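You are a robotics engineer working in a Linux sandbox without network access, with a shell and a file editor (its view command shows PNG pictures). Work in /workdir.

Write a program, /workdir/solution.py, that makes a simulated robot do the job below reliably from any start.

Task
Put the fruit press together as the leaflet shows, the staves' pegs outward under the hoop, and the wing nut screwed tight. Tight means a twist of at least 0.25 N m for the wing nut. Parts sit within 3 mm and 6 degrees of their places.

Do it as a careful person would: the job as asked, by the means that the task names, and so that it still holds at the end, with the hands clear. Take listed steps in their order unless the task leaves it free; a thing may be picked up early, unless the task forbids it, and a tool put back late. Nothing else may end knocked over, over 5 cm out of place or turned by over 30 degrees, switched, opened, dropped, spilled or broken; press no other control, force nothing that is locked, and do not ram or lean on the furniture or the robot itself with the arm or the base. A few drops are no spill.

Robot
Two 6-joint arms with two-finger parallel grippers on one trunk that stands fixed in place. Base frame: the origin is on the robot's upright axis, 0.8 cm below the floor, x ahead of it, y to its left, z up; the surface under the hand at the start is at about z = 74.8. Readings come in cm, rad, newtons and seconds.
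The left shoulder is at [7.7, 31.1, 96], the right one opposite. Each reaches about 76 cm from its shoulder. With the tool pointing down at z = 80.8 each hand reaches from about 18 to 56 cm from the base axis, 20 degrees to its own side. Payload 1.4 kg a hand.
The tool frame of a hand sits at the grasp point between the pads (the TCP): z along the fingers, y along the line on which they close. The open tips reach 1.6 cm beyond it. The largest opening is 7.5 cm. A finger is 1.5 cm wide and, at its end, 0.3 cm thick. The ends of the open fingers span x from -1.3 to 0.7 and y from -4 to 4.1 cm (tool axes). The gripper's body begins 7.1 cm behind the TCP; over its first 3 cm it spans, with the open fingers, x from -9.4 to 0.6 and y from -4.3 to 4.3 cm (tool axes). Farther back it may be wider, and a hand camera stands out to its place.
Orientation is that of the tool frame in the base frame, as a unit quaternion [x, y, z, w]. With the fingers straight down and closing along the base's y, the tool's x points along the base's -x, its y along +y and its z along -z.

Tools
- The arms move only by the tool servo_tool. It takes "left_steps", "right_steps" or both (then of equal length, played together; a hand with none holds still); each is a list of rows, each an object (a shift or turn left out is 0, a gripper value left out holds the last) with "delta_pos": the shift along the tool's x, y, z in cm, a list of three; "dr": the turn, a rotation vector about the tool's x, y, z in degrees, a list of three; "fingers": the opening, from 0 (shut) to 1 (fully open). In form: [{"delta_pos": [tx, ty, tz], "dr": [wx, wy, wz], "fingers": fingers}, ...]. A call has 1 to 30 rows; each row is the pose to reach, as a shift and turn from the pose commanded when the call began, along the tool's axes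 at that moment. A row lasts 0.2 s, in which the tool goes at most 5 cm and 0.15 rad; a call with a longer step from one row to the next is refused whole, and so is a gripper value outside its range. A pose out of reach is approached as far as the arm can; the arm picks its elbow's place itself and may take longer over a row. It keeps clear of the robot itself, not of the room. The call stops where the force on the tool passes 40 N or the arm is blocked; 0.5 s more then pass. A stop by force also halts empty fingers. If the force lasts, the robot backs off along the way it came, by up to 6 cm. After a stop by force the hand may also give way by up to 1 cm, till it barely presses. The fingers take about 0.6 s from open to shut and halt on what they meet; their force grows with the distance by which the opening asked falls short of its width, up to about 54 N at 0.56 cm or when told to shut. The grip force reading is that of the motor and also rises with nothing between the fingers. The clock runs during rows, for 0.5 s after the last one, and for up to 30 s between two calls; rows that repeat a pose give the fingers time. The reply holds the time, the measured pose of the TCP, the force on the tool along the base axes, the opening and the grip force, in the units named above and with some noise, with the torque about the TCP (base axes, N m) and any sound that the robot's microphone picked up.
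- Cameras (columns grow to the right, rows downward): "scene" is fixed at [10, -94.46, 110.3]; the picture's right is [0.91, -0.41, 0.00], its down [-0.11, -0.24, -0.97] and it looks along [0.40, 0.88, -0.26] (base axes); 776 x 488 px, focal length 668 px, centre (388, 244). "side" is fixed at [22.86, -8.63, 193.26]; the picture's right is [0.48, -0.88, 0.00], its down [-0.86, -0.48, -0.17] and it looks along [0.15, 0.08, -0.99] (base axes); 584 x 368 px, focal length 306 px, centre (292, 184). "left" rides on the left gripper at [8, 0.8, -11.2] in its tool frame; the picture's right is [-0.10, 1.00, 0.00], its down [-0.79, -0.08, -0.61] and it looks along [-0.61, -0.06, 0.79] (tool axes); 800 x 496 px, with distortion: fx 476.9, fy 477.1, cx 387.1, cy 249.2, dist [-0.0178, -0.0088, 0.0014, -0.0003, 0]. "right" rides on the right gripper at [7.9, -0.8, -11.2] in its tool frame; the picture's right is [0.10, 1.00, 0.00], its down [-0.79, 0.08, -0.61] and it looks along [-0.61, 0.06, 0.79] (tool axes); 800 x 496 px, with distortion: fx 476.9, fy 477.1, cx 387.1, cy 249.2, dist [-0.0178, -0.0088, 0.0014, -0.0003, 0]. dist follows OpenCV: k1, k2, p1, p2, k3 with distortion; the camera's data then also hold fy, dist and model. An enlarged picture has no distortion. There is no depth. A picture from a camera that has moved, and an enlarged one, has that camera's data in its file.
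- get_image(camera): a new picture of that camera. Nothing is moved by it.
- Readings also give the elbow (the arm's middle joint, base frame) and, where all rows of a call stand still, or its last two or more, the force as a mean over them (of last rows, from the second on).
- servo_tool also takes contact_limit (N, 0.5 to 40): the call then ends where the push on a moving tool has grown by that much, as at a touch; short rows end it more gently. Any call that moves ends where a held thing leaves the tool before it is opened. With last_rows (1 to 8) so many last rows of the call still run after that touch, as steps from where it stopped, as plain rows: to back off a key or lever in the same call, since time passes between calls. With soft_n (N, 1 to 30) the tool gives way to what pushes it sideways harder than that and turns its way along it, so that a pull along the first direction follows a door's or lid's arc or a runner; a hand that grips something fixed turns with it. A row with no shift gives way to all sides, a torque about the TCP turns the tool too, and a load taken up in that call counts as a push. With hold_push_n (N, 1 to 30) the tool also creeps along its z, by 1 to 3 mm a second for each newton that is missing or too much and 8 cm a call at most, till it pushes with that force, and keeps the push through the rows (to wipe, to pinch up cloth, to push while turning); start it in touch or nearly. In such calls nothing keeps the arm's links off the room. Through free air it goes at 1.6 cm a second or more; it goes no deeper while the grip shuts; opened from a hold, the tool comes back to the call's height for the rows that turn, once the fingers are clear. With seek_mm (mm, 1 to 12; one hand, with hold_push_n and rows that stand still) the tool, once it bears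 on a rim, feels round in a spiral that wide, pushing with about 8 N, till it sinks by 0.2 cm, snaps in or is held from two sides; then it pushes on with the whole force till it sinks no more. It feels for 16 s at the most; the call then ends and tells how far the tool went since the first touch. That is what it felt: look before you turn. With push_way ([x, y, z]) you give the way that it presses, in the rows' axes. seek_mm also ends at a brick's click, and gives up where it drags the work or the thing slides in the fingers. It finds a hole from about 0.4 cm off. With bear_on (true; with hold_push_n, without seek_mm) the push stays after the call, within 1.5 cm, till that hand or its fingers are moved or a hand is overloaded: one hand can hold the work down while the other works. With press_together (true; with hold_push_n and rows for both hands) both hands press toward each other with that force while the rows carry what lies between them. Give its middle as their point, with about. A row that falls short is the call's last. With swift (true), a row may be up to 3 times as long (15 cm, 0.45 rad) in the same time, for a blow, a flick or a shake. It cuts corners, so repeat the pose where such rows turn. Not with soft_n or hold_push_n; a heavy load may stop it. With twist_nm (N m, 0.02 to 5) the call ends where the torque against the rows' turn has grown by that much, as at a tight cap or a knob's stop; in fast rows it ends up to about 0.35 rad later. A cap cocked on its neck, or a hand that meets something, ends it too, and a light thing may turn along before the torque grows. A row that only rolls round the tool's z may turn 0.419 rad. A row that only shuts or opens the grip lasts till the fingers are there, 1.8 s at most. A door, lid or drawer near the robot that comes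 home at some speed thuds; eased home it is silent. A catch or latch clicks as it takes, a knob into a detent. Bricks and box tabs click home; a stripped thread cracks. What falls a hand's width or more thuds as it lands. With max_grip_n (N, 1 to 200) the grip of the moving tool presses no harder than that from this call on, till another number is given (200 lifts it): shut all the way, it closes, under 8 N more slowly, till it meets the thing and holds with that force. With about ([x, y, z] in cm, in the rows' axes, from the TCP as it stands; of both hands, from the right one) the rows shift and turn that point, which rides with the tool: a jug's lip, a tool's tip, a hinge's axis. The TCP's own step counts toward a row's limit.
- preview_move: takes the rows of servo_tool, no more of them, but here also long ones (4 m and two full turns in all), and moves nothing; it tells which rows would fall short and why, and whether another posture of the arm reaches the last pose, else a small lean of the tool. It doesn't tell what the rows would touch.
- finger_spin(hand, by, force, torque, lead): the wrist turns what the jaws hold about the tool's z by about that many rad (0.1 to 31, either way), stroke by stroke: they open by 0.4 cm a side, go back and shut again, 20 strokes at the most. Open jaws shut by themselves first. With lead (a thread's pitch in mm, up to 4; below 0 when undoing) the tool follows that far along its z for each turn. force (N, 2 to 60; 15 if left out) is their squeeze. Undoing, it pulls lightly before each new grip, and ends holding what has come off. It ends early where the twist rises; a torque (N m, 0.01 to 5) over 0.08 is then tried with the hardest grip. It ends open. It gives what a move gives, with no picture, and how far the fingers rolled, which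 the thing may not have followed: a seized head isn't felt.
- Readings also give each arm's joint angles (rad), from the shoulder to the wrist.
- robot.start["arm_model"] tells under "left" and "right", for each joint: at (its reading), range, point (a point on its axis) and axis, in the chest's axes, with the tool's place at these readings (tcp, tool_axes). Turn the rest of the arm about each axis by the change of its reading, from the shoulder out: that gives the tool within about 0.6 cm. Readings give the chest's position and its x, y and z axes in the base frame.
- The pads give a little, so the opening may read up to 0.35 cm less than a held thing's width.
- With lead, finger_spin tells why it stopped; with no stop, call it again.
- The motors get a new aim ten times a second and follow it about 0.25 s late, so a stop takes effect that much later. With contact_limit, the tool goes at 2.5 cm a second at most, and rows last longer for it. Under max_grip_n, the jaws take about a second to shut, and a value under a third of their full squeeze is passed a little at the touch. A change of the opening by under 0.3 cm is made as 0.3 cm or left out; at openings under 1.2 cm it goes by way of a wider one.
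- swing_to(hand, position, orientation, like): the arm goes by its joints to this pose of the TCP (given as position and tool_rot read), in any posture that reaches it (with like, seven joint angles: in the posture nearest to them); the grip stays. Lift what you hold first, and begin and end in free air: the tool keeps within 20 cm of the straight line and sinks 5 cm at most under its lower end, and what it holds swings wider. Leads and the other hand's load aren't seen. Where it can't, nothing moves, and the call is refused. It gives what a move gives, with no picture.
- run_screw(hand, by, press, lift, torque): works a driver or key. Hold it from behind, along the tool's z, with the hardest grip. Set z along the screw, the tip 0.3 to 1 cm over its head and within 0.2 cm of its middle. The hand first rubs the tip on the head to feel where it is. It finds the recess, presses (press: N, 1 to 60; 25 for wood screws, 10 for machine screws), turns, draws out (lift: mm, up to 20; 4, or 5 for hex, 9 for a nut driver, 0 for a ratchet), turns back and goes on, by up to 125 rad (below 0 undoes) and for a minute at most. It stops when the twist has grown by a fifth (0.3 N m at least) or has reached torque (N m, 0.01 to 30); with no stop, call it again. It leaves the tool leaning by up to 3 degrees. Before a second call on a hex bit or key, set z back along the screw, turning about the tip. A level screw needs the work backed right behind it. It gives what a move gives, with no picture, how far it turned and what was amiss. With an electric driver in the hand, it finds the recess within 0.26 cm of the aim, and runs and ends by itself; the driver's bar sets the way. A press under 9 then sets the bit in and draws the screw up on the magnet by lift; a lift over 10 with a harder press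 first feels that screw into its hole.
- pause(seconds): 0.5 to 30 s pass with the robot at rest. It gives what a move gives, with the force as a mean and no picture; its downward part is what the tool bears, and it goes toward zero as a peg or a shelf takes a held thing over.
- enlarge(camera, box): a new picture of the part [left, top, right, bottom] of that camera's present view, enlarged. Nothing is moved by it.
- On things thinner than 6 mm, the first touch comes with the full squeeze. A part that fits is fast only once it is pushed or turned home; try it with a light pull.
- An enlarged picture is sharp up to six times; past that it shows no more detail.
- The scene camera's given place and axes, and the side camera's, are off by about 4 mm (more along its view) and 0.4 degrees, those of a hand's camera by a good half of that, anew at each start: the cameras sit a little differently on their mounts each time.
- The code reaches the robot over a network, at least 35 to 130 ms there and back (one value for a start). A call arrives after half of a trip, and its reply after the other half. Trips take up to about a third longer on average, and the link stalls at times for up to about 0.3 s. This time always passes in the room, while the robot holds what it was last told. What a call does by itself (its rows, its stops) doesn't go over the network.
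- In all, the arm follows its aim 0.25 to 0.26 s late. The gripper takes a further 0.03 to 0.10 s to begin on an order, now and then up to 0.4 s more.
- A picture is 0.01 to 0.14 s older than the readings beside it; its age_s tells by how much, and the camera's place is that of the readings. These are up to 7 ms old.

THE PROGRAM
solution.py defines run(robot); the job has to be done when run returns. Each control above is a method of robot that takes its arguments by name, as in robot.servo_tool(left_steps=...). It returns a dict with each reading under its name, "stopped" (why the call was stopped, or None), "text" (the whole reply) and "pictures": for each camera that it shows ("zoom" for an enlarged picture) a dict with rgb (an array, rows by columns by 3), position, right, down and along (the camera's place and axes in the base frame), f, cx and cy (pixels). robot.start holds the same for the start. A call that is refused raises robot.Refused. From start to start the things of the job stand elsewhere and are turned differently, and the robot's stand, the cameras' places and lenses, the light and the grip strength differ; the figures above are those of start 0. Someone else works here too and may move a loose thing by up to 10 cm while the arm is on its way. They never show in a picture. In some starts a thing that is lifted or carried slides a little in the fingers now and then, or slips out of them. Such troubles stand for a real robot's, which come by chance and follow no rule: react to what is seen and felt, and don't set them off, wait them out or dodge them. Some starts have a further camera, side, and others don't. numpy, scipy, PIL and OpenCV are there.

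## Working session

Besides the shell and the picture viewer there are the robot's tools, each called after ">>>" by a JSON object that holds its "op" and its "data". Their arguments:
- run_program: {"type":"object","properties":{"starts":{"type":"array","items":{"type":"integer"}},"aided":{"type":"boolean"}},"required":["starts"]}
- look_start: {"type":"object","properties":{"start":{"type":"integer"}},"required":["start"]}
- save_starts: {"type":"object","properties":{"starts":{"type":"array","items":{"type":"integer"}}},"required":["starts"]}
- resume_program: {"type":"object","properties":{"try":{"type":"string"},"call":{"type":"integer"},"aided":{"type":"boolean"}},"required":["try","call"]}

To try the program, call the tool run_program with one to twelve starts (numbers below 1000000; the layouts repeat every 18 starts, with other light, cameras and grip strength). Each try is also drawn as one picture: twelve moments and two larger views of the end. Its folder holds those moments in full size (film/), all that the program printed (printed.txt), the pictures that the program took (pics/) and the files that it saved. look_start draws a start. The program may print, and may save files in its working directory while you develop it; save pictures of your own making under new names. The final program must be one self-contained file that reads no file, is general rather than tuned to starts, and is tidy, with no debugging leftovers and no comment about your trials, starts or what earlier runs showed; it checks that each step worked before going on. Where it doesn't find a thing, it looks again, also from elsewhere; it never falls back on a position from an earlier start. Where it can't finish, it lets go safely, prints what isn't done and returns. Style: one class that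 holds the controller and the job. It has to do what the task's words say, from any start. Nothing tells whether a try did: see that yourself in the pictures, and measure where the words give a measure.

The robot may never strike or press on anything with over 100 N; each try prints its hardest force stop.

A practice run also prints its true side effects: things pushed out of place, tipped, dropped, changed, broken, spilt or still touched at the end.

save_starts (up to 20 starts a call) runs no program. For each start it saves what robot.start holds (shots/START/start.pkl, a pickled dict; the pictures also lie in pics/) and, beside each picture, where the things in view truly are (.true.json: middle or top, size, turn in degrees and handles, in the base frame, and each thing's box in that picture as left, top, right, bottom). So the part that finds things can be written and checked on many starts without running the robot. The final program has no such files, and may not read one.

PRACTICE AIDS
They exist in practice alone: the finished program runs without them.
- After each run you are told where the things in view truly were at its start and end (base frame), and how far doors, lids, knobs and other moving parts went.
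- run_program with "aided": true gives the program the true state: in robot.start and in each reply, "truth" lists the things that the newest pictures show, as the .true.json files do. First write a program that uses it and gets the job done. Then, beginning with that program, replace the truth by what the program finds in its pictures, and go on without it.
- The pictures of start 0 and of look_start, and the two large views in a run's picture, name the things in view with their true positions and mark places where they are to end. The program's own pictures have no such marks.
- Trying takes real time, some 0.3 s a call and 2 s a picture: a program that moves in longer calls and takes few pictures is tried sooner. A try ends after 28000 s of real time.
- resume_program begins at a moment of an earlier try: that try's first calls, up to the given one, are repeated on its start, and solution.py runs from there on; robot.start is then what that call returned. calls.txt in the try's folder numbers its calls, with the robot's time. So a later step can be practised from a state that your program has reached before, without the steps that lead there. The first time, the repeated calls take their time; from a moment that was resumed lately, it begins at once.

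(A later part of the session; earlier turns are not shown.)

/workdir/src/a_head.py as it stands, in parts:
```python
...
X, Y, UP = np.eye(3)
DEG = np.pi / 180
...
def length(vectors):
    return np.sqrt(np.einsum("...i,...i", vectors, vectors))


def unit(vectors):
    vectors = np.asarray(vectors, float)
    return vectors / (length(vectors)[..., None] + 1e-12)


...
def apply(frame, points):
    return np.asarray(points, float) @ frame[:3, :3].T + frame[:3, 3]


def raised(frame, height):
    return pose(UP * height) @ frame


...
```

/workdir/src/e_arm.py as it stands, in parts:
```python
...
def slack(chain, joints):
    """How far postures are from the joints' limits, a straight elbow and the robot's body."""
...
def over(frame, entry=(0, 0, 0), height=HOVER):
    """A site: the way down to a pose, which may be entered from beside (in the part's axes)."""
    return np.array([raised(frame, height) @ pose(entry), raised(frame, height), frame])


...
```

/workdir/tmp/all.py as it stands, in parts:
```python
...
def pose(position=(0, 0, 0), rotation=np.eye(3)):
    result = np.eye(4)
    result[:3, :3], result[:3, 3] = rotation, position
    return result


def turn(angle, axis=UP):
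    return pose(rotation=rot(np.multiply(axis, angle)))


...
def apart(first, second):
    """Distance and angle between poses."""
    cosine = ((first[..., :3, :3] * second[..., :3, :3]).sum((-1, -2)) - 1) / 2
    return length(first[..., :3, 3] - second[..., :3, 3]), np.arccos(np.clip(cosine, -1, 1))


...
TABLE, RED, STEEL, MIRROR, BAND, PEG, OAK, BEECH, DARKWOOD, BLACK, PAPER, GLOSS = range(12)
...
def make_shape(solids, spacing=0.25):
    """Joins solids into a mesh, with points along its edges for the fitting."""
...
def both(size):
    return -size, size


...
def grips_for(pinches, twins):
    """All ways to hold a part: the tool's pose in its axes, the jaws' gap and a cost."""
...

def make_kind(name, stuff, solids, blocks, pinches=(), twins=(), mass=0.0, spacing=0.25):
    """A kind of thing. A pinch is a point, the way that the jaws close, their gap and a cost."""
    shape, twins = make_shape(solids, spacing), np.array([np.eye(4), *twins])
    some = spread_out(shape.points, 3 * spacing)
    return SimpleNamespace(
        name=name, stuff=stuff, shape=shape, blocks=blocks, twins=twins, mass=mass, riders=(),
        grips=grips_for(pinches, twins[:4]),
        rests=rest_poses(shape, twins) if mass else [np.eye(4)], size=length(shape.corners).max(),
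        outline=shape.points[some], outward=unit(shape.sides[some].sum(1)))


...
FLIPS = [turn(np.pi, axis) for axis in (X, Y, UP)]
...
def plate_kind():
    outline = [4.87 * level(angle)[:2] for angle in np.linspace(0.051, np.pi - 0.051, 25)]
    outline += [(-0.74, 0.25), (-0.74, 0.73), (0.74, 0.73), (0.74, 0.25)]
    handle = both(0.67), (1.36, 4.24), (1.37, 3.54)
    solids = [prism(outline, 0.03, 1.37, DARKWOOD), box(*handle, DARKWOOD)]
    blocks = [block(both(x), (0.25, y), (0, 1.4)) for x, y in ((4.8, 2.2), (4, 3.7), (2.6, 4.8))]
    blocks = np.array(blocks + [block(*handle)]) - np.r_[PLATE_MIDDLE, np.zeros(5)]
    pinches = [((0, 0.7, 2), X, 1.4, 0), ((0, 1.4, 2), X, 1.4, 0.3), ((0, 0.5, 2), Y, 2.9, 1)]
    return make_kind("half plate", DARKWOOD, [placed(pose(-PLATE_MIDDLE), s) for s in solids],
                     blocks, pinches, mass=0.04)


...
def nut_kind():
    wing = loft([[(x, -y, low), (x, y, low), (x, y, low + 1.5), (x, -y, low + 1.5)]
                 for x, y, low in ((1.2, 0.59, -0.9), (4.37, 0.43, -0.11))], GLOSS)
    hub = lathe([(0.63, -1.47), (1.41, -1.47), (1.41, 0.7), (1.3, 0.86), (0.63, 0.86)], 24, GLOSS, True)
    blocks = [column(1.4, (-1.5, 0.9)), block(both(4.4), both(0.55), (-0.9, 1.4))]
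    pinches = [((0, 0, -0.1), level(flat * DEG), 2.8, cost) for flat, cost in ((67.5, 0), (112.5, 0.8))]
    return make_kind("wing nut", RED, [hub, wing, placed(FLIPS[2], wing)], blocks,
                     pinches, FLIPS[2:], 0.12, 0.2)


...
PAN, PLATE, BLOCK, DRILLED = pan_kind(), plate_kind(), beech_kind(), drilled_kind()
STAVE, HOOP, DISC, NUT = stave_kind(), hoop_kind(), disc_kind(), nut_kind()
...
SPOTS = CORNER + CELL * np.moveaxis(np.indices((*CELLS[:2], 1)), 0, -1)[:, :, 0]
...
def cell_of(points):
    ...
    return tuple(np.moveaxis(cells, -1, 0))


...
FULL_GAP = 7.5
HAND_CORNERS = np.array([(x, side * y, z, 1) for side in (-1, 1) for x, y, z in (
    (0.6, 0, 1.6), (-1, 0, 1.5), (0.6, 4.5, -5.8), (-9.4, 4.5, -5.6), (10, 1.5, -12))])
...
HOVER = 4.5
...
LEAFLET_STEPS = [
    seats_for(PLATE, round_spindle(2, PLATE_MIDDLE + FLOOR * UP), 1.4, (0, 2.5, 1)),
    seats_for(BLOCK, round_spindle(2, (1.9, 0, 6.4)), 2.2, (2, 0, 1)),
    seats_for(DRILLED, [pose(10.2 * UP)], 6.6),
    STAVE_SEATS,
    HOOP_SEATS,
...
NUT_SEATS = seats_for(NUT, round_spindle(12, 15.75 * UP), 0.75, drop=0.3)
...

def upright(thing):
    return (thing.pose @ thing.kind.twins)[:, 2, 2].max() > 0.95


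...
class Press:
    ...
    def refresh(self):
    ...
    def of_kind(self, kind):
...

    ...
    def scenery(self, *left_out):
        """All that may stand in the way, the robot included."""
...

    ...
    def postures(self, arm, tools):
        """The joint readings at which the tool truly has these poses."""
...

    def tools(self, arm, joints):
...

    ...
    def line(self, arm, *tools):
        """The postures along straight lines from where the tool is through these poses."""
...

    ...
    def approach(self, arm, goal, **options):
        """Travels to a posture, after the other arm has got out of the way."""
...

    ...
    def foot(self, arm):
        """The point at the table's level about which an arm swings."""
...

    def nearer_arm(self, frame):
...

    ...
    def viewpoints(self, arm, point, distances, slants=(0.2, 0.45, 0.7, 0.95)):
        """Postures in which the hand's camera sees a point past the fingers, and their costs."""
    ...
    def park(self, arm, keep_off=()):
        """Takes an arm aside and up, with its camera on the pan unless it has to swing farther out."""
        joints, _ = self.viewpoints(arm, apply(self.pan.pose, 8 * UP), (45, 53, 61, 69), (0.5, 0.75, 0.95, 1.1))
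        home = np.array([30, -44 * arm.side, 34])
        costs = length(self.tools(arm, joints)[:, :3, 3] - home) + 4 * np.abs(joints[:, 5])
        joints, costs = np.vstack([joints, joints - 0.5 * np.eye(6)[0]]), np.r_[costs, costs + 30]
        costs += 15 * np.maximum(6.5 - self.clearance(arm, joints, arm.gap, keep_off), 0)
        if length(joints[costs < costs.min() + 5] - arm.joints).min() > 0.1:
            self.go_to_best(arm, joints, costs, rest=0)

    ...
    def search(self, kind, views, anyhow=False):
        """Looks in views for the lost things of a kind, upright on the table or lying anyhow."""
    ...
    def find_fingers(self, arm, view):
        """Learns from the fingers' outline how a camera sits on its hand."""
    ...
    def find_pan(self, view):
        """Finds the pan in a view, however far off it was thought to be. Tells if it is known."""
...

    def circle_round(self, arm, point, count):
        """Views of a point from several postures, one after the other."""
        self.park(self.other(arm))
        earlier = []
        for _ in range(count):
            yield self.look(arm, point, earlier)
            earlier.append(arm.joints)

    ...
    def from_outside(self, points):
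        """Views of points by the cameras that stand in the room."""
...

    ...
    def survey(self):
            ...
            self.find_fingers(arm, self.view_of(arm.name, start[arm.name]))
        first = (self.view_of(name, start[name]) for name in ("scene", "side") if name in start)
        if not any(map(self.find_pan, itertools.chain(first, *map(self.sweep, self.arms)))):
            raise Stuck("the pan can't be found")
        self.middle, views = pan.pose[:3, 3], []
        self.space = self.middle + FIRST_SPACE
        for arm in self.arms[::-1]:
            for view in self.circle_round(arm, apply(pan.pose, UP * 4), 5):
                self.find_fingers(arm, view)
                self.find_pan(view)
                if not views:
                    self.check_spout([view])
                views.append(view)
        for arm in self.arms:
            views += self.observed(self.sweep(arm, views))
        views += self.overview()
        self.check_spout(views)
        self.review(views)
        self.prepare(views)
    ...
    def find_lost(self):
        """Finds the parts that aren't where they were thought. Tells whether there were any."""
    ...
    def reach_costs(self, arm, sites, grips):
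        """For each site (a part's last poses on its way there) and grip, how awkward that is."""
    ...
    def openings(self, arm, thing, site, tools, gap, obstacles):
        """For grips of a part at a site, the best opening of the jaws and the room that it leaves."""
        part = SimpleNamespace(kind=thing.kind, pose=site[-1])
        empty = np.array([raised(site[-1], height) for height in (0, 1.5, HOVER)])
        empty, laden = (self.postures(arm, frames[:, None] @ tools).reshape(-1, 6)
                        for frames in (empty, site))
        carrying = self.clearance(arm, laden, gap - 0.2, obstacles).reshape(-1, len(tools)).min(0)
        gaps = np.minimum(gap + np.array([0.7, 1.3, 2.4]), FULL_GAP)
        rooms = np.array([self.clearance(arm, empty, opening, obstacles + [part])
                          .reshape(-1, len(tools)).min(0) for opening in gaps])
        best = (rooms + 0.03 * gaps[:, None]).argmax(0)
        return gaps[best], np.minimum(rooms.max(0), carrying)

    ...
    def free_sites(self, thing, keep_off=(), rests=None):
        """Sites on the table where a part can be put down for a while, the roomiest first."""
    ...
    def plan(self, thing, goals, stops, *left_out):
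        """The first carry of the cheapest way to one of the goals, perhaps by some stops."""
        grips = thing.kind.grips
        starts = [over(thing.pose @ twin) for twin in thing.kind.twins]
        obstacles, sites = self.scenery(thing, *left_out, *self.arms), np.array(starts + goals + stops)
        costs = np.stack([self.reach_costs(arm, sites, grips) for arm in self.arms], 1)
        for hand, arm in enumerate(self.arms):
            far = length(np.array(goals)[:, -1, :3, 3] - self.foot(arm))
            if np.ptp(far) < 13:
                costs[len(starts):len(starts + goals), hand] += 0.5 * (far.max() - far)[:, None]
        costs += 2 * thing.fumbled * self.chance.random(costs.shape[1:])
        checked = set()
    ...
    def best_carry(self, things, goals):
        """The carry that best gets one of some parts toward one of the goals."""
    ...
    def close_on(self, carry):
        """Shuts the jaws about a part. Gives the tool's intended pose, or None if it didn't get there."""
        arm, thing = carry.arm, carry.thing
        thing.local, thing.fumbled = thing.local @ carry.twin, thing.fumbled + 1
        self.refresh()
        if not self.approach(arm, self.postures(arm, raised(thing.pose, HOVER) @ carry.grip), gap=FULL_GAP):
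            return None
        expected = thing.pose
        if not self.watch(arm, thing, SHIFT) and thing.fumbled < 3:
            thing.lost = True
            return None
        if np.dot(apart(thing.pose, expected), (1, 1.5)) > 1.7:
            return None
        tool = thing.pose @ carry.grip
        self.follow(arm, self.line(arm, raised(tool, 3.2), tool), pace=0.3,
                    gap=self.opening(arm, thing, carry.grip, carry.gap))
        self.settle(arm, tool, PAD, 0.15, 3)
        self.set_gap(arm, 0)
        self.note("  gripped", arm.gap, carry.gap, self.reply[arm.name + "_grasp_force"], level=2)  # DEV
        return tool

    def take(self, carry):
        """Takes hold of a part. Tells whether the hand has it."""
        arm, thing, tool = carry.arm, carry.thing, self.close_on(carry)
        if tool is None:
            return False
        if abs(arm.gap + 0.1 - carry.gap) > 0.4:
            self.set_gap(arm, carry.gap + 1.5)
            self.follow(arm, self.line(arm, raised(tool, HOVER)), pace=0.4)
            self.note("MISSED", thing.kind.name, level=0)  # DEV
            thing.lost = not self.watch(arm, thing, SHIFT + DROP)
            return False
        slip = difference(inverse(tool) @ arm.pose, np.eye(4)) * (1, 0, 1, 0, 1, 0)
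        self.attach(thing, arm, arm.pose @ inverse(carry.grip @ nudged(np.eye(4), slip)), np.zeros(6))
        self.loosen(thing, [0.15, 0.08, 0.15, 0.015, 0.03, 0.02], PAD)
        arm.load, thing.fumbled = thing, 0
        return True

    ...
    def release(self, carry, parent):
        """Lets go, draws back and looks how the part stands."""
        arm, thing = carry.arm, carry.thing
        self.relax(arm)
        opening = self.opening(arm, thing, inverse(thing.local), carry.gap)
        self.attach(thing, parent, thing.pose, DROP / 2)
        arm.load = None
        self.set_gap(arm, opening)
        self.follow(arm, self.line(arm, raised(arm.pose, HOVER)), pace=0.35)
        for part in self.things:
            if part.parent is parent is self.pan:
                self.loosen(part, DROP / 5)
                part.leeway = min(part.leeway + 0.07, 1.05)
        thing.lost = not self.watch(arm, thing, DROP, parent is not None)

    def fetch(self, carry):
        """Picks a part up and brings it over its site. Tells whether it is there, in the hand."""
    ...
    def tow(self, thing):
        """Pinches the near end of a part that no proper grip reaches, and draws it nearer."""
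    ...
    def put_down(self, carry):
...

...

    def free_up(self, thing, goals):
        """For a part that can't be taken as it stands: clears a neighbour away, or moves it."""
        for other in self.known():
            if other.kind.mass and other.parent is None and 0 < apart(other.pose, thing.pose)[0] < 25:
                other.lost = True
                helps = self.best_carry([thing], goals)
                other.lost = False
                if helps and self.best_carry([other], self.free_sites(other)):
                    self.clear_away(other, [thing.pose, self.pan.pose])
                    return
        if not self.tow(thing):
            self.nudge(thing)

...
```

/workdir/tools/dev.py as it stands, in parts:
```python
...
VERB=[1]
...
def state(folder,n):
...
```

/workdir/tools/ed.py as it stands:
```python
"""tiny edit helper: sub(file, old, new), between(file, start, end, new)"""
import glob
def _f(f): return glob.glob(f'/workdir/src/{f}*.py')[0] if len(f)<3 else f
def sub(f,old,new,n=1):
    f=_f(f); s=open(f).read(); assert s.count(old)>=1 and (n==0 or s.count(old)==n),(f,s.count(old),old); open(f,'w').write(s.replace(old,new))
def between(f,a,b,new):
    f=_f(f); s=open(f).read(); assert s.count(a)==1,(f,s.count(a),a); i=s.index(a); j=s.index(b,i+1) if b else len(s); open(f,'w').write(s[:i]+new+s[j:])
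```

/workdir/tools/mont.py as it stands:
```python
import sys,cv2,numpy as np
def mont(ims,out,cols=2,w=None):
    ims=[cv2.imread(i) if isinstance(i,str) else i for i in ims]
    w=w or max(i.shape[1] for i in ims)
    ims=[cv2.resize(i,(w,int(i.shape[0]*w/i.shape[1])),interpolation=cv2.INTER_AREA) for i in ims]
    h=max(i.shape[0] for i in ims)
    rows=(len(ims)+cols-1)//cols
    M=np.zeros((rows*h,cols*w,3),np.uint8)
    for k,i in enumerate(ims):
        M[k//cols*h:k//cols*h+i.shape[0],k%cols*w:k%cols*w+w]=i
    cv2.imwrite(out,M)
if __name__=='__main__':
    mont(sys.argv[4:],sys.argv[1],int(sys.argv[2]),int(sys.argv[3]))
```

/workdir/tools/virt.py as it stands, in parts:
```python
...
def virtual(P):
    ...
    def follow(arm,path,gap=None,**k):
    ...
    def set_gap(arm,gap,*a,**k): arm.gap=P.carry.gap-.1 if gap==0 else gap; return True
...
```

```bash
cd /workdir && ls tmp/fd_* | head -20; ls runs/037_start97/st | sort -n | head -20 | tr '\n' ' '; cat > exp/t_rests.py <<'E'
from virt import *
VERB[0]=-1
P=state('037_start97',562); P=P[0] if isinstance(P,tuple) else P
P=virtual(P)
for kind,seats in [(s[0].kind,s) for s in LEAFLET_STEPS+[NUT_SEATS]]:
    t=P.of_kind(kind)[0]; keep=(t.parent,t.local)
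    P.of_kind(NUT)[0].lost = kind is not NUT
    for rest in kind.rests:
        out=[]
        for a in (0.3,1.7,3.5,5):
            t.parent=None; t.local=pose((45,-40,0))@turn(a)@rest; P.refresh()
            c=P.best_carry([t],P.free_sites(t,rests=kind.rests[:1]))
            out.append('-' if not c else '%.0f/%d'%(c.cost,len(c.text)//2))
        print(kind.name,rest[2].round(2),out,flush=True)
    t.parent,t.local=keep; P.refresh()
E
./py exp/t_rests.py
```

```text
tmp/fd_018_start19.pkl
tmp/fd_018_start24.pkl
tmp/fd_019_start10.pkl
tmp/fd_019_start4.pkl
tmp/fd_022_start36.pkl
tmp/fd_022_start38.pkl
tmp/fd_022_start39.pkl
tmp/fd_022_start41.pkl
tmp/fd_022_start44.pkl
tmp/fd_022_start45.pkl
tmp/fd_022_start47.pkl
tmp/fd_022_start49.pkl
tmp/fd_022_start50.pkl
tmp/fd_022_start51.pkl
tmp/fd_022_start52.pkl
tmp/fd_022_start53.pkl
73.pkl 92.pkl 150.pkl 242.pkl 265.pkl 505.pkl 536.pkl 562.pkl 581.pkl 599.pkl 615.pkl 632.pkl 649.pkl 665.pkl 680.pkl 695.pkl 711.pkl 729.pkl 747.pkl 756.pkl half plate [0.   0.   1.   0.92] ['5/1', '5/1', '5/1', '5/1']
half plate [ 0.    0.89 -0.46  2.02] ['-', '-', '-', '-']
half plate [0.   1.   0.   2.05] ['13/2', '9/1', '8/1', '13/2']
half plate [ 0.    0.   -1.    2.59] ['-', '-', '-', '-']
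half plate [ 0.46  0.   -0.89  2.61] ['-', '-', '-', '-']
half plate [-0.46  0.   -0.89  2.61] ['-', '-', '-', '-']
beech block [0.   0.   1.   1.94] ['4/1', '4/1', '4/1', '4/1']
beech block [1.   0.   0.   1.07] ['14/2', '14/2', '14/2', '14/2']
beech block [0.   1.   0.   3.46] ['7/1', '7/1', '7/1', '7/1']
drilled block [0.   0.   1.   1.75] ['4/1', '4/1', '4/1', '4/1']
drilled block [ 0.    1.   -0.    1.68] ['14/2', '14/2', '14/2', '14/2']
drilled block [1.   0.   0.   3.97] ['7/1', '7/1', '7/1', '7/1']
stave [0.   0.   1.   4.96] ['5/1', '5/1', '4/1', '5/1']
stave [ 0.  -1.   0.   0.5] ['19/2', '11/1', '19/2', '11/1']
stave [0.   0.99 0.13 1.13] ['11/1', '10/1', '10/1', '10/1']
stave [-1.    0.    0.    1.89] ['10/1', '8/1', '7/1', '9/1']
stave [1.   0.   0.   1.89] ['7/1', '9/1', '9/1', '9/1']
hoop [0.   0.   1.   0.78] ['7/1', '6/1', '7/1', '6/1']
disc [0.   0.   1.   0.56] ['6/1', '6/1', '6/1', '6/1']
wing nut [0.   0.   1.   1.47] ['4/1', '4/1', '4/1', '4/1']
wing nut [ 0.    0.   -1.    1.39] ['-', '-', '-', '-']
wing nut [0.13 0.99 0.   1.4 ] ['-', '-', '-', '-']
wing nut [ 0.13 -0.99  0.    1.4 ] ['-', '-', '-', '-']
wing nut [ 0.    0.52 -0.85  1.41] ['-', '-', '-', '-']
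```

```bash
cd /workdir && cat > tmp/e1.py <<'E'
from ed import *
sub('c','''    pinches = [((0, 0.7, 2), X, 1.4, 0), ((0, 1.4, 2), X, 1.4, 0.3), ((0, 0.5, 2), Y, 2.9, 1)]
''','''    pinches = [((0, 0.7, 2), X, 1.4, 0), ((0, 1.4, 2), X, 1.4, 0.3), ((0, 0.5, 2), Y, 2.9, 1)]
    pinches += [((x, 0.2, -0.2), Y, 4.5, 6) for x in both(1.5)]
''')
sub('c','''    return make_kind("wing nut", RED,''','''    pinches.append(((0, 0.8, -0.3), UP, 2.3, 2))
    return make_kind("wing nut", RED,''')
sub('e','''def upright(thing):''','''def drawn_back(tools, distance):
    """Tool poses on the steepest way up that the open jaws have, past the part between them."""
    way = UP - tools[..., :3, 1] * tools[..., 2:3, 1] - 0.001 * tools[..., :3, 2]
    result = tools.copy()
    result[..., :3, 3] += distance * unit(way)
    return result


def leanings(kind):
    """Poses on the table from which a part tips upright by itself."""
    def leaning(angle, axis):
        return raised(turn(angle, axis), -apply(turn(angle, axis), kind.shape.corners)[:, 2].min())

    return [leaning(30 * DEG, axis) for axis in (X, -X, Y, -Y)
            if leaning(42 * DEG, axis)[2, 3] > leaning(40 * DEG, axis)[2, 3]]


def upright(thing):''')
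sub('i','''        empty = np.array([raised(site[-1], height) for height in (0, 1.5, HOVER)])
        empty, laden = (self.postures(arm, frames[:, None] @ tools).reshape(-1, 6)
                        for frames in (empty, site))
''','''        empty = np.array([drawn_back(site[-1] @ tools, distance) for distance in (0, 1.5, HOVER)])
        empty, laden = (self.postures(arm, frames).reshape(-1, 6)
                        for frames in (empty, site[:, None] @ tools))
''')
sub('j','''        if not self.approach(arm, self.postures(arm, raised(thing.pose, HOVER) @ carry.grip), gap=FULL_GAP):
''','''        hover = self.postures(arm, drawn_back(thing.pose @ carry.grip, HOVER))
        if not self.approach(arm, hover, gap=FULL_GAP):
''')
sub('j','self.line(arm, raised(tool, 3.2), tool)','self.line(arm, drawn_back(tool, 3.2), tool)')
sub('j','self.line(arm, raised(tool, HOVER))','self.line(arm, drawn_back(tool, HOVER))')
sub('j','''        self.set_gap(arm, opening)
        self.follow(arm, self.line(arm, raised(arm.pose, HOVER)), pace=0.35)''','''        self.set_gap(arm, opening)
        self.follow(arm, self.line(arm, drawn_back(arm.pose, HOVER)), pace=0.35)''')
sub('k','''    def free_up(self, thing, goals):
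        """For a part that can't be taken as it stands: clears a neighbour away, or moves it."""
''','''    def stand_up(self, thing):
        """Sets a fallen part down aslant, so that it tips upright. Tells whether a hand can."""
        rests = [] if upright(thing) else leanings(thing.kind)
        sites = rests and self.free_sites(thing, rests=rests)
        carry = sites and self.best_carry([thing], sites)
        if carry and self.fetch(carry):
            self.put_down(carry)
            thing.lost = True
        return bool(carry)

    def free_up(self, thing, goals):
        """For a part that can't be taken as it stands: clears a neighbour away, or moves it."""
        if self.stand_up(thing):
            return
''')
sub('k','''        if not self.tow(thing):''','''        far = length(thing.pose[:3, 3] - self.foot(self.nearer_arm(thing.pose))) > 46
        if not (far and self.tow(thing)):''')
E
./py tmp/e1.py; grep -n "^def unit" -A3 src/a_head.py; grep -n "^def turn" -A3 src/a_head.py;  ./res
cat > exp/t_rests.py <<'E'
from virt import *
VERB[0]=-1
P=state('037_start97',562); P=P[0] if isinstance(P,tuple) else P
P=virtual(P)
for kind in (PLATE,NUT):
    t=P.of_kind(kind)[0]; keep=(t.parent,t.local)
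    P.of_kind(NUT)[0].lost = kind is not NUT
    print([l[2].round(2) for l in leanings(kind)])
    for rest in kind.rests[1:]:
        out=[]; t0=time.time()
        for a in (0.3,1.7,3.5,5):
            t.parent=None; t.local=pose((45,-40,0))@turn(a)@rest; P.refresh()
            c=P.best_carry([t],P.free_sites(t,rests=leanings(kind)))
            out.append('-' if not c else '%.0f/%d %s'%(c.cost,len(c.text)//2,[(x[2],x[3]) for x in c.text]))
        print(kind.name,rest[2].round(2),out,round(time.time()-t0),flush=True)
    t.parent,t.local=keep; P.refresh()
E
./py exp/t_rests.py
```

```text
26:def unit(vectors):
27-    vectors = np.asarray(vectors, float)
28-    return vectors / (length(vectors)[..., None] + 1e-12)
29-
51:def turn(angle, axis=UP):
52-    return pose(rotation=rot(np.multiply(axis, angle)))
53-
54-
2584 lines
[array([0.  , 0.5 , 0.87, 1.82]), array([ 0.  , -0.5 ,  0.87,  2.08]), array([-0.5 ,  0.  ,  0.87,  3.23]), array([0.5 , 0.  , 0.87, 3.23])]
half plate [ 0.    0.89 -0.46  2.02] ['-', '-', '-', '-'] 4
half plate [0.   1.   0.   2.05] ['8/1 [(0, 1.4), (60, 1.4)]', '7/1 [(40, 1.4), (20, 1.4)]', '7/1 [(50, 1.4), (10, 1.4)]', '8/1 [(0, 1.4), (60, 1.4)]'] 11
half plate [ 0.    0.   -1.    2.59] ['-', '-', '-', '-'] 26
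half plate [ 0.46  0.   -0.89  2.61] ['-', '-', '-', '-'] 27
half plate [-0.46  0.   -0.89  2.61] ['-', '-', '-', '-'] 27
[array([0.  , 0.5 , 0.87, 1.98]), array([ 0.  , -0.5 ,  0.87,  1.98]), array([-0.5 ,  0.  ,  0.87,  2.28]), array([0.5 , 0.  , 0.87, 2.28])]
wing nut [ 0.    0.   -1.    1.39] ['-', '-', '-', '-'] 22
wing nut [0.13 0.99 0.   1.4 ] ['13/1 [(3, 2.3), (61, 2.3)]', '13/1 [(3, 2.3), (61, 2.3)]', '13/1 [(8, 2.3), (60, 2.3)]', '13/1 [(3, 2.3), (61, 2.3)]'] 31
wing nut [ 0.13 -0.99  0.    1.4 ] ['13/1 [(8, 2.3), (60, 2.3)]', '13/1 [(8, 2.3), (60, 2.3)]', '14/1 [(18, 2.3), (61, 2.3)]', '13/1 [(18, 2.3), (61, 2.3)]'] 31
wing nut [ 0.    0.52 -0.85  1.41] ['-', '17/1 [(59, 2.3), (60, 2.3)]', '22/2 [(29, 2.8), (29, 2.8), (59, 2.3), (60, 2.3)]', '-'] 27
```

```bash
cd /workdir && cat > exp/t_r2.py <<'E'
from virt import *
VERB[0]=-1
P=state('037_start97',562); P=P[0] if isinstance(P,tuple) else P
P=virtual(P); P.of_kind(NUT)[0].lost=True
t=P.of_kind(PLATE)[0]; g=PLATE.grips; arm=P.arms[1]
for r in (1,3,4):
  for a in (0.3,1.7,3.5,5):
    t.parent=None; t.local=pose((45,-40,0))@turn(a)@PLATE.rests[r]; P.refresh()
    site=over(t.pose); c=P.reach_costs(arm,site[None],g)[0]; ok=np.isfinite(c)
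    out=[]
    for k in np.flatnonzero(ok):
        room=P.openings(arm,t,site,g.tools[k:k+1],g.gaps[k],P.scenery(t,*P.arms))[1][0]
        if room>-0.3: out.append((float(g.gaps[k]),round(np.arccos(-(t.pose@g.tools[k])[2,2])/DEG),round(float(room),2)))
    print(r,a,ok.sum(),out)
E
./py exp/t_r2.py; grep -n "^FINGER_BALLS" -A8 src/e_arm.py
```

```text
1 0.3 28 [(1.4, 7, -0.29), (1.4, 13, -0.29), (1.4, 3, -0.16), (1.4, 7, -0.12), (4.5, 63, -0.26), (4.5, 63, -0.29), (4.5, 63, -0.26), (4.5, 63, -0.29), (4.5, 63, -0.26), (4.5, 63, -0.29)]
1 1.7 41 [(1.4, 7, -0.29), (1.4, 17, -0.19), (1.4, 27, -0.18), (1.4, 37, -0.28), (1.4, 37, -0.13), (1.4, 27, -0.28), (1.4, 13, -0.27), (1.4, 3, -0.14), (1.4, 7, -0.11), (1.4, 17, -0.09), (1.4, 27, -0.17), (1.4, 37, -0.28)]
1 3.5 17 [(1.4, 47, -0.25), (1.4, 57, -0.04), (1.4, 47, 0.05), (1.4, 37, -0.12), (1.4, 27, -0.28)]
1 5 38 [(1.4, 7, -0.29), (1.4, 17, -0.2), (1.4, 13, -0.29), (1.4, 3, -0.16), (1.4, 7, -0.12), (1.4, 17, -0.1), (4.5, 63, -0.28)]
3 0.3 17 [(4.5, 60, -0.07), (4.5, 50, 1.16), (4.5, 40, 1.16), (4.5, 30, 1.16), (4.5, 20, 1.16), (4.5, 10, 1.16), (4.5, 0, 1.16), (4.5, 10, 1.16), (4.5, 60, -0.07), (4.5, 50, 1.16), (4.5, 40, 1.16), (4.5, 30, 1.16), (4.5, 20, 1.16), (4.5, 10, 1.16), (4.5, 0, 1.16), (4.5, 10, 1.16), (4.5, 20, 1.16)]
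3 1.7 34 [(4.5, 40, 0.92), (4.5, 30, 1.16), (4.5, 20, 1.16), (4.5, 10, 1.16), (4.5, 0, 1.16), (4.5, 10, 1.16), (4.5, 20, 1.16), (4.5, 30, 1.16), (4.5, 40, 1.15), (4.5, 20, 1.16), (4.5, 10, 1.16), (4.5, 0, 1.16), (4.5, 10, 1.16), (4.5, 20, 1.16), (4.5, 30, 1.16), (4.5, 40, 1.15), (4.5, 60, -0.05), (4.5, 50, 1.16), (4.5, 40, 1.16), (4.5, 30, 1.16), (4.5, 20, 1.16), (4.5, 10, 1.16), (4.5, 0, 1.16), (4.5, 10, 1.16), (4.5, 20, 1.16), (4.5, 30, 1.16), (4.5, 10, 1.16), (4.5, 0, 1.16), (4.5, 10, 1.16), (4.5, 20, 1.16), (4.5, 30, 1.16), (4.5, 40, 1.16)]
3 3.5 17 [(4.5, 60, -0.07), (4.5, 50, 1.14), (4.5, 40, 1.14), (4.5, 30, 1.14), (4.5, 20, 1.14), (4.5, 10, 1.14), (4.5, 0, 1.14), (4.5, 10, 1.14), (4.5, 20, 1.14), (4.5, 60, -0.07), (4.5, 50, 1.14), (4.5, 40, 1.14), (4.5, 30, 1.14), (4.5, 20, 1.14), (4.5, 10, 1.14), (4.5, 0, 1.14), (4.5, 10, 1.14)]
3 5 28 [(4.5, 10, 1.14), (4.5, 20, 1.14), (4.5, 30, 1.14), (4.5, 40, 1.14), (4.5, 60, -0.06), (4.5, 50, 1.12), (4.5, 40, 1.14), (4.5, 30, 1.14), (4.5, 20, 1.14), (4.5, 10, 1.14), (4.5, 0, 1.14), (4.5, 10, 1.14), (4.5, 20, 1.14), (4.5, 0, 1.14), (4.5, 10, 1.14), (4.5, 20, 1.14), (4.5, 30, 1.14), (4.5, 40, 0.23), (4.5, 40, 0.87), (4.5, 30, 1.14), (4.5, 20, 1.14), (4.5, 10, 1.14), (4.5, 0, 1.14), (4.5, 10, 1.14), (4.5, 20, 1.14), (4.5, 30, 1.15)]
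4 0.3 24 [(2.9, 7, 0.09), (4.5, 53, 0.67), (4.5, 43, 1.16), (4.5, 33, 1.16), (4.5, 23, 1.16), (4.5, 13, 1.16), (4.5, 3, 1.16), (4.5, 7, 1.16), (4.5, 17, 1.16), (4.5, 63, -0.11), (4.5, 53, 1.16), (4.5, 43, 1.16), (4.5, 33, 1.16), (4.5, 23, 1.16), (4.5, 13, 1.16), (4.5, 3, 1.16), (4.5, 7, 1.16), (4.5, 17, 1.16)]
4 1.7 42 [(2.9, 3, 0.09), (2.9, 7, 0.09), (4.5, 37, 1.0), (4.5, 27, 1.16), (4.5, 17, 1.16), (4.5, 7, 1.16), (4.5, 3, 1.16), (4.5, 13, 1.16), (4.5, 23, 1.16), (4.5, 33, 1.14), (4.5, 23, 1.16), (4.5, 13, 1.16), (4.5, 3, 1.16), (4.5, 7, 1.16), (4.5, 17, 1.16), (4.5, 27, 1.16), (4.5, 37, 1.16), (4.5, 57, 0.98), (4.5, 47, 1.16), (4.5, 37, 1.16), (4.5, 27, 1.16), (4.5, 17, 1.16), (4.5, 7, 1.16), (4.5, 3, 1.16), (4.5, 13, 1.16), (4.5, 23, 1.16), (4.5, 33, 1.15), (4.5, 13, 1.16), (4.5, 3, 1.16), (4.5, 7, 1.16), (4.5, 17, 1.16), (4.5, 27, 1.16), (4.5, 37, 1.16), (4.5, 47, 1.16)]
4 3.5 26 [(2.9, 3, 0.11), (4.5, 57, -0.03), (4.5, 47, 1.14), (4.5, 37, 1.14), (4.5, 27, 1.14), (4.5, 17, 1.14), (4.5, 7, 1.14), (4.5, 3, 1.14), (4.5, 13, 1.14), (4.5, 23, 1.14), (4.5, 57, 1.14), (4.5, 47, 1.14), (4.5, 37, 1.14), (4.5, 27, 1.14), (4.5, 17, 1.14), (4.5, 7, 1.14), (4.5, 3, 1.14), (4.5, 13, 1.14)]
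4 5 34 [(2.9, 3, 0.11), (2.9, 7, 0.11), (4.5, 3, 1.14), (4.5, 13, 1.14), (4.5, 23, 1.14), (4.5, 33, 1.14), (4.5, 43, 0.8), (4.5, 53, 0.68), (4.5, 43, 1.14), (4.5, 33, 1.14), (4.5, 23, 1.14), (4.5, 13, 1.14), (4.5, 3, 1.14), (4.5, 7, 1.14), (4.5, 17, 1.14), (4.5, 27, 1.15), (4.5, 3, 1.14), (4.5, 13, 1.14), (4.5, 23, 1.14), (4.5, 33, 1.14), (4.5, 43, 0.44), (4.5, 43, 0.86), (4.5, 33, 1.14), (4.5, 23, 1.14), (4.5, 13, 1.14), (4.5, 3, 1.14), (4.5, 7, 1.14), (4.5, 17, 1.14), (4.5, 27, 1.15)]
144:FINGER_BALLS = finger_balls()
145-PALM_BALLS = [(x, y, -8.2, 1.7) for x in (-8.2, -4.4, -0.6) for y in (-3.2, -1.1, 1.1, 3.2)]
146-PALM_BALLS += [(x, 0, -7.2, 1) for x in np.linspace(-8.5, -0.3, 7)]
147-
148-
149-def arm_balls(chain, joints, gap, carried):
150-    """Middles and radii of balls that fill an arm, in the chest's axes, for a list of postures."""
151-    finger = FINGER_BALLS + (0, gap / 2, 0, 0)
152-    hand = np.vstack([finger, finger * (1, -1, 1, 1), PALM_BALLS])
```

```bash
cd /workdir && cat > tmp/e1.py <<'E'
from ed import *
sub('c','''    pinches += [((x, 0.2, -0.2), Y, 4.5, 6) for x in both(1.5)]
''','''    pinches += [((0, 1.4, 2.4), X, 1.4, 6)] + [((x, 0.2, -0.2), Y, 4.5, 6) for x in both(1.5)]
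''')
sub('e','''    return [leaning(30 * DEG, axis) for axis in (X, -X, Y, -Y)
            if leaning(42 * DEG, axis)[2, 3] > leaning(40 * DEG, axis)[2, 3]]''','''    return [leaning(angle, axis) for angle in (30 * DEG, 50 * DEG) for axis in (X, -X, Y, -Y)
            if leaning(angle + 0.22, axis)[2, 3] > leaning(angle + 0.2, axis)[2, 3]]''')
E
./py tmp/e1.py; ./res; ./py exp/t_rests.py
```

```text
2584 lines
[array([0.  , 0.5 , 0.87, 1.82]), array([ 0.  , -0.5 ,  0.87,  2.08]), array([-0.5 ,  0.  ,  0.87,  3.23]), array([0.5 , 0.  , 0.87, 3.23]), array([0.  , 0.77, 0.64, 2.16]), array([ 0.  , -0.77,  0.64,  2.56]), array([-0.77,  0.  ,  0.64,  4.32]), array([0.77, 0.  , 0.64, 4.32])]
half plate [ 0.    0.89 -0.46  2.02] ['21/1 [(7, 1.4), (60, 1.4)]', '20/1 [(27, 1.4), (40, 1.4)]', '20/1 [(47, 1.4), (20, 1.4)]', '20/1 [(17, 1.4), (50, 1.4)]'] 16
half plate [0.   1.   0.   2.05] ['7/1 [(0, 1.4), (40, 1.4)]', '7/1 [(40, 1.4), (0, 1.4)]', '7/1 [(40, 1.4), (0, 1.4)]', '7/1 [(0, 1.4), (40, 1.4)]'] 19
half plate [ 0.    0.   -1.    2.59] ['-', '-', '-', '-'] 43
half plate [ 0.46  0.   -0.89  2.61] ['19/1 [(53, 4.5), (50, 4.5)]', '-', '-', '20/1 [(43, 4.5), (60, 4.5)]'] 30
half plate [-0.46  0.   -0.89  2.61] ['-', '19/1 [(43, 4.5), (60, 4.5)]', '19/1 [(53, 4.5), (50, 4.5)]', '-'] 28
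[array([0.  , 0.5 , 0.87, 1.98]), array([ 0.  , -0.5 ,  0.87,  1.98]), array([-0.5 ,  0.  ,  0.87,  2.28]), array([0.5 , 0.  , 0.87, 2.28]), array([-0.77,  0.  ,  0.64,  3.42]), array([0.77, 0.  , 0.64, 3.42])]
wing nut [ 0.    0.   -1.    1.39] ['-', '-', '-', '-'] 26
wing nut [0.13 0.99 0.   1.4 ] ['12/1 [(43, 2.3), (54, 2.3)]', '12/1 [(52, 2.3), (48, 2.3)]', '-', '13/1 [(3, 2.3), (61, 2.3)]'] 39
wing nut [ 0.13 -0.99  0.    1.4 ] ['12/1 [(33, 2.3), (61, 2.3)]', '12/1 [(53, 2.3), (48, 2.3)]', '-', '13/1 [(18, 2.3), (61, 2.3)]'] 38
wing nut [ 0.    0.52 -0.85  1.41] ['-', '17/1 [(59, 2.3), (60, 2.3)]', '22/2 [(29, 2.8), (29, 2.8), (59, 2.3), (60, 2.3)]', '-'] 30
```

```bash
cd /workdir && cat > tmp/e1.py <<'E'
from ed import *
between('e','def leanings(kind):','def upright(thing):','')
sub('c','''def make_kind(name, stuff, solids, blocks, pinches=(), twins=(), mass=0.0, spacing=0.25):
    """A kind of thing. A pinch is a point, the way that the jaws close, their gap and a cost."""
    shape, twins = make_shape(solids, spacing), np.array([np.eye(4), *twins])
''','''def make_kind(name, stuff, solids, blocks, pinches=(), twins=(), mass=0.0, spacing=0.25, tilts=()):
    """A kind of thing.

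    A pinch is a point, the way that the jaws close, their gap and a cost. Twins are the turns that
    leave it the same. From the tilts (degrees and axis), it tips back upright by itself.
    """
    shape, twins = make_shape(solids, spacing), np.array([np.eye(4), *twins])
    tilts = [turn(sign * angle * DEG, axis) for angle, axis in tilts for sign in (-1, 1)]
''')
sub('c','''        grips=grips_for(pinches, twins[:4]),
''','''        grips=grips_for(pinches, twins[:4]),
        leanings=[raised(tilt, -apply(tilt, shape.corners)[:, 2].min()) for tilt in tilts],
''')
sub('c','blocks, pinches, mass=0.04)','blocks, pinches, mass=0.04, tilts=[(40, X), (50, Y)])')
sub('c','pinches, FLIPS[2:], 0.12, 0.2)','pinches, FLIPS[2:], 0.12, 0.2, [(30, X)])')
sub('k','''        rests = [] if upright(thing) else leanings(thing.kind)
        sites = rests and self.free_sites(thing, rests=rests)
        carry = sites and self.best_carry([thing], sites)
''','''        if upright(thing) or not thing.kind.leanings:
            return False
        carry = self.best_carry([thing], self.free_sites(thing, rests=thing.kind.leanings))
''')
sub('i','''        grips = thing.kind.grips
        starts =''','''        if not goals:
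            return SimpleNamespace(cost=np.inf)
        grips = thing.kind.grips
        starts =''')
E
./py tmp/e1.py; grep -n -B3 -A3 "^def upright" src/e_arm.py; cat exp/r2.py; cat > exp/r3.py <<'E'
def resumed(P):
    P.search(NUT,P.extra,True); t=P.of_kind(NUT)[0]
    for k in range(2):
        if upright(t): break
        print('stand_up', P.stand_up(t)); P.find_lost(); print(t.pose.round(2))
E
./res 037_start97 581 exp/r3.py
```

```text
244-    return result
245-
246-
247:def upright(thing):
248-    return (thing.pose @ thing.kind.twins)[:, 2, 2].max() > 0.95
249-
250-
def resumed(P):
    for t in P.things: t.mended=getattr(t,'mended',0)
    P.survey=P.draw_pan_near=lambda:None
    P.work()
2588 lines
```

>>> {"op": "resume_program", "data": {"try": "037_start97", "call": 581}}

```text
start 97: the program ran to its end; ended at 974 s after 25 calls; force stops 0; side effects: none; picture: runs/038_start97/film.png
truly, at the start (base frame, cm): press pan middle [43.7, -7.4, 82.4], turned 9.0 degrees; oak stave middle [26.5, 31.0, 79.9], turned -37.0 degrees; oak stave middle [39.8, 8.7, 79.9], turned 50.0 degrees; oak stave middle [28.3, -2.6, 79.9], turned 89.0 degrees; oak stave middle [51.2, 8.2, 79.9], turned 17.0 degrees; oak stave middle [25.7, 12.1, 79.9], turned -179.0 degrees; oak stave middle [62.5, -5.1, 79.9], turned 29.0 degrees; oak stave middle [44.3, 46.0, 79.9], turned 58.0 degrees; oak stave middle [61.3, 1.5, 79.9], turned 77.0 degrees; steel hoop middle [58.7, 28.0, 75.7], turned -3.0 degrees; half plate middle [41.9, -31.7, 76.7], turned 93.0 degrees; beech block middle [33.6, -38.2, 76.9], turned -88.0 degrees; half plate middle [34.4, -50.0, 76.7], turned 116.0 degrees; beech block middle [49.2, -50.6, 76.9], turned 23.0 degrees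; drilled block middle [50.2, -37.2, 76.7], turned 105.0 degrees; iron disc middle [60.7, -35.6, 75.5], turned -138.0 degrees
truly, at the end (base frame, cm): press pan middle [37.0, -16.1, 82.4], turned -7.0 degrees; oak stave middle [31.0, -14.1, 82.9], turned -97.0 degrees; oak stave middle [43.2, -15.6, 82.9], turned 83.0 degrees; oak stave middle [42.2, -11.0, 82.9], turned 128.0 degrees; oak stave middle [36.5, -21.1, 82.9], turned -7.0 degrees; oak stave middle [38.0, -8.6, 82.9], turned 174.0 degrees; oak stave middle [41.1, -19.7, 82.9], turned 38.0 degrees; oak stave middle [32.3, -18.8, 82.9], turned -52.0 degrees; oak stave middle [33.3, -9.9, 82.9], turned -142.0 degrees; steel hoop middle [37.1, -14.8, 85.9], turned -7.0 degrees; half plate middle [36.9, -17.3, 79.7], turned 173.0 degrees; beech block middle [39.1, -14.9, 81.3], turned -7.0 degrees; beech block middle [35.2, -14.8, 81.3], turned 173.0 degrees; drilled block middle [37.2, -14.8, 85.1], turned 173.0 degrees; iron disc middle [37.2, -14.9, 87.5], turned -144.0 degrees; wing nut middle [35.3, -47.5, 76.4], turned 171.0 degrees
resumed [array([ 0.  , -0.01,  0.  ]), array([0.01, 0.01, 0.01])]
stand_up True
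[962|598|4] LOOK FOR wing nut [ 35. -49.   1.] 1
[973|606|13]   found [ 35.2 -47.1   1.5] [0.   0.01 1.  ] [0.78 1.11]
[[ -0.99  -0.16   0.    35.17]
 [  0.16  -0.99   0.01 -47.09]
 [  0.     0.01   1.     1.5 ]
 [  0.     0.     0.     1.  ]]
[973|606|13] END real 889 cpu 15
```

```bash
cd /workdir && cat > tmp/e1.py <<'E'
from ed import *
sub('h','''                self.find_fingers(arm, view)
                self.find_pan(view)
''','''                if self.pan_moved():
                    views.clear()
                self.find_fingers(arm, view)
                self.find_pan(view)
''')
sub('h','''    def circle_round(self''','''    def pan_moved(self):
        """Tells by the cameras in the room whether the pan has been moved, and learns its new place."""
        place = self.pan.pose
        for view in self.from_outside([place[:3, 3]]):
            self.find_pan(view)
        return apart(self.pan.pose, place)[0] > 1.5

    def circle_round(self''')
sub('g','''        home = np.array([30, -44 * arm.side, 34])
        costs = length(self.tools(arm, joints)[:, :3, 3] - home) + 4 * np.abs(joints[:, 5])
''','''        home = np.array([30, -44 * arm.side, 34])
        costs = length(self.tools(arm, joints)[:, :3, 3] - home) + 4 * np.abs(joints[:, 5])
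        joints, costs = np.vstack([joints, self.postures(arm, pose(home) @ turn(2.4, Y))]), np.r_[costs, 45]
''')
E
./py tmp/e1.py; ./res; grep -n -B8 -A3 "passed its limit at 42" runs/037_start97/log.txt | cut -c1-260; cat > exp/t_r2.py <<'E'
from virt import *
P=state('037_start97',562); P=P[0] if isinstance(P,tuple) else P
for arm in P.arms:
    home = np.array([30, -44 * arm.side, 34])
    j=P.postures(arm, pose(home) @ turn(2.4, Y)); print(j.round(2),slack(arm.chain,j[None]),P.room(arm,j[None]))
    for x in (30,32,34,38,44):
      for y in (-15,0,15):
        joints,_=P.viewpoints(arm, np.array([x,y,8.]), (45, 53, 61, 69), (0.5, 0.75, 0.95, 1.1))
        c=length(P.tools(arm, joints)[:, :3, 3] - home) + 4 * np.abs(joints[:, 5]); print((x,y,len(c),round(c.min(initial=99))),end='')
    print()
E
./py exp/t_r2.py; sed -n '/^def slack/,/^def finger_balls/p' src/e_arm.py; grep -n "^TRUNK" src/*
```

```text
2593 lines
1869-[1714|936|509] nut [  1.31 -18.19   1.36 -60.53 -73.59  58.  ] False
1870-[1714|936|509] nudge wing nut [ 2.   0.7  0.  -0.  -0.   1. ] [-0.47  0.26  2.66 -0.17  1.43  1.29]
1871-[1714|936|509]    route None 0.0 2.82 [4.1 2.8]
1872-[1729|938|509]    follow right [ 1. -4. -3. 10.  2.  0.] [ -6. -21.  14. -15. -15.  15.] [-0.04  0.03  0.07]
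1873-[1729|939|509]    fits []
1874-[1729|939|510]   watch wing nut [[0.71, 0.33]]
1875-[1735|941|510]    follow right [-20. -27.   8. 123.  -2. -21.] [  6.  20. -20.  16.  17.  15.] [-2.48  0.69 -0.25]
1876-[1735|941|510]   poked [-2.48  0.69 -0.25] [-16.1, -1.4, 21.5]
1877:[1738|942|510] STOPPED stopped in row 13 (right hand): the force on the tool passed its limit at 42 N (the readings are from after the stop); the commanded pose is now the measured one [] [-0.47  0.27  2.57  0.1   1.45  1.28]
1878-[1738|942|510]    follow right [-112. -115.  111.  207.  -25. -111.] [  6.  20. -20.  16.  17.  15.] [-7.75  0.14 -0.1 ]
1879-[1738|942|510]   poked [-7.75  0.14 -0.1 ] [1.4, -1.4, 4.4]
1880-[1740|943|510] STOPPED stopped in row 9 (right hand): the force on the tool passed its limit at 43 N (the readings are from after the stop); the commanded pose is now the measured one [] [-0.46  0.28  2.55  0.14  1.47  1.29]
[-0.69 -0.32  1.76  1.07  1.13 -0.55] [0.463] [4.373]
(30, -15, 48, 31)(30, 0, 7, 27)(30, 15, 0, 99)(32, -15, 52, 31)(32, 0, 9, 26)(32, 15, 0, 99)(34, -15, 68, 30)(34, 0, 20, 25)(34, 15, 1, 25)(38, -15, 99, 27)(38, 0, 47, 23)(38, 15, 4, 19)(44, -15, 129, 25)(44, 0, 80, 19)(44, 15, 43, 16)
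[-0.75 -0.31  1.74  1.09  1.09 -0.55] [0.443] [4.182]
(30, -15, 0, 99)(30, 0, 4, 27)(30, 15, 44, 31)(32, -15, 0, 99)(32, 0, 7, 27)(32, 15, 54, 31)(34, -15, 1, 25)(34, 0, 16, 25)(34, 15, 64, 30)(38, -15, 4, 19)(38, 0, 39, 24)(38, 15, 95, 27)(44, -15, 37, 17)(44, 0, 73, 21)(44, 15, 122, 25)
def slack(chain, joints):
    """How far postures are from the joints' limits, a straight elbow and the robot's body."""
    room = np.minimum(joints - chain.limits[:, 0], chain.limits[:, 1] - joints).min(-1)
    room = np.minimum(room, np.minimum((joints[..., 2] - 0.5) / 2, 2.78 - joints[..., 2]))
    close = (room > 0) & (joints[..., 2] > 1.3)
    corners = (forward(chain, joints[close]) @ HAND_CORNERS.T).swapaxes(-1, -2)[..., :3]
    shoulder = distance_to([column(0, (-8, 8))], corners - chain.points[0])
    body = np.minimum(distance_to([block(*TRUNK)], corners) - 0.7, shoulder - 8)
    room[close] = np.minimum(room[close], body.min(-1) / 12)
    return room


def gripper_shape(gap, side):
    inner = gap / 2 + 0.06
    solids = [loft([[(back, k * inner, z), (FINGER_FRONT, k * inner, z),
                     (FINGER_FRONT, k * (inner + thick), z), (back, k * (inner + thick), z)]
                    for z, back, thick in FINGER], BLACK) for k in (-1, 1)]
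    solids += [box((-9.4, 0.1), both(4.3), (-9, -7.6), BLACK),
               box((-0.6, FINGER_FRONT), (-side * (inner + 2), side * (3.39 - inner)),
                   (-7.1, -6.35), BLACK)]
    return make_shape(solids, 0.12)


def finger_balls():
src/e_arm.py:13:TRUNK = (-10, 17), both(45), (-17.5, -10.5)
```

```bash
cd /workdir && cat > exp/t_r2.py <<'E'
from virt import *
P=state('037_start97',936); P=P[0] if isinstance(P,tuple) else P
arm=P.arms[1]
for j in ([-0.47,0.26,2.66,-0.17,1.43,1.29],[-0.49,0.233,2.668,-0.05,1.43,1.27],[-0.41,-0.23,2.71,0.49,1.57,1.62]):
    j=np.array(j);T=P.tools(arm,j); print(T.round(2)); print((T@HAND_CORNERS.T).T[:,:3].round(1)); print(slack(arm.chain,j[None]))
print(P.foot(arm),P.trunk.pose[:3,3], SPOTS[P.table[:,cell_of(np.array([30,-40,0]))[1]]>0,0,0].min())
E
./py exp/t_r2.py; python3 tools/mont.py tmp/a.jpg 2 600 runs/037_start97/dbg/509.jpg runs/037_start97/dbg/510.jpg
```

```text
[[  0.11   0.92   0.39  33.52]
 [  0.99  -0.1   -0.04 -35.86]
 [  0.     0.39  -0.92   1.74]
 [  0.     0.     0.     1.  ]]
[[ 34.2 -35.3   0.3]
 [ 34.  -36.9   0.4]
 [ 27.2 -34.6   5.3]
 [ 26.2 -44.5   5.1]
 [ 28.6 -25.3  12.2]
 [ 34.2 -35.3   0.3]
 [ 34.  -36.9   0.4]
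 [ 35.5 -35.5   8.8]
 [ 34.4 -45.4   8.6]
 [ 31.4 -25.6  13.4]]
[0.12]
[[  0.11   0.95   0.3   31.08]
 [  0.99  -0.12  -0.   -35.21]
 [  0.03   0.3   -0.95   1.49]
 [  0.     0.     0.     1.  ]]
[[ 31.6 -34.6  -0. ]
 [ 31.4 -36.2   0. ]
 [ 25.1 -34.1   5.7]
 [ 24.1 -44.    5.2]
 [ 27.2 -25.   12.8]
 [ 31.6 -34.6  -0. ]
 [ 31.4 -36.2   0. ]
 [ 33.7 -35.1   8.4]
 [ 32.6 -45.1   7.9]
 [ 30.  -25.4  13.7]]
[0.112]
[[  0.4    0.91   0.14  25.91]
 [  0.92  -0.39  -0.06 -33.05]
 [ -0.     0.16  -0.99   7.27]
 [  0.     0.     0.     1.  ]]
[[ 26.4 -32.6   5.7]
 [ 25.7 -34.1   5.8]
 [ 21.2 -30.4  12.3]
 [ 17.3 -39.6  12.1]
 [ 26.8 -22.5  18.9]
 [ 26.4 -32.6   5.7]
 [ 25.7 -34.1   5.8]
 [ 29.4 -33.9  13.7]
 [ 25.4 -43.1  13.5]
 [ 29.5 -23.7  19.3]]
[0.07]
[  6.413 -29.425   0.   ] [ 0.   -0.01 21.71] 25.2
```

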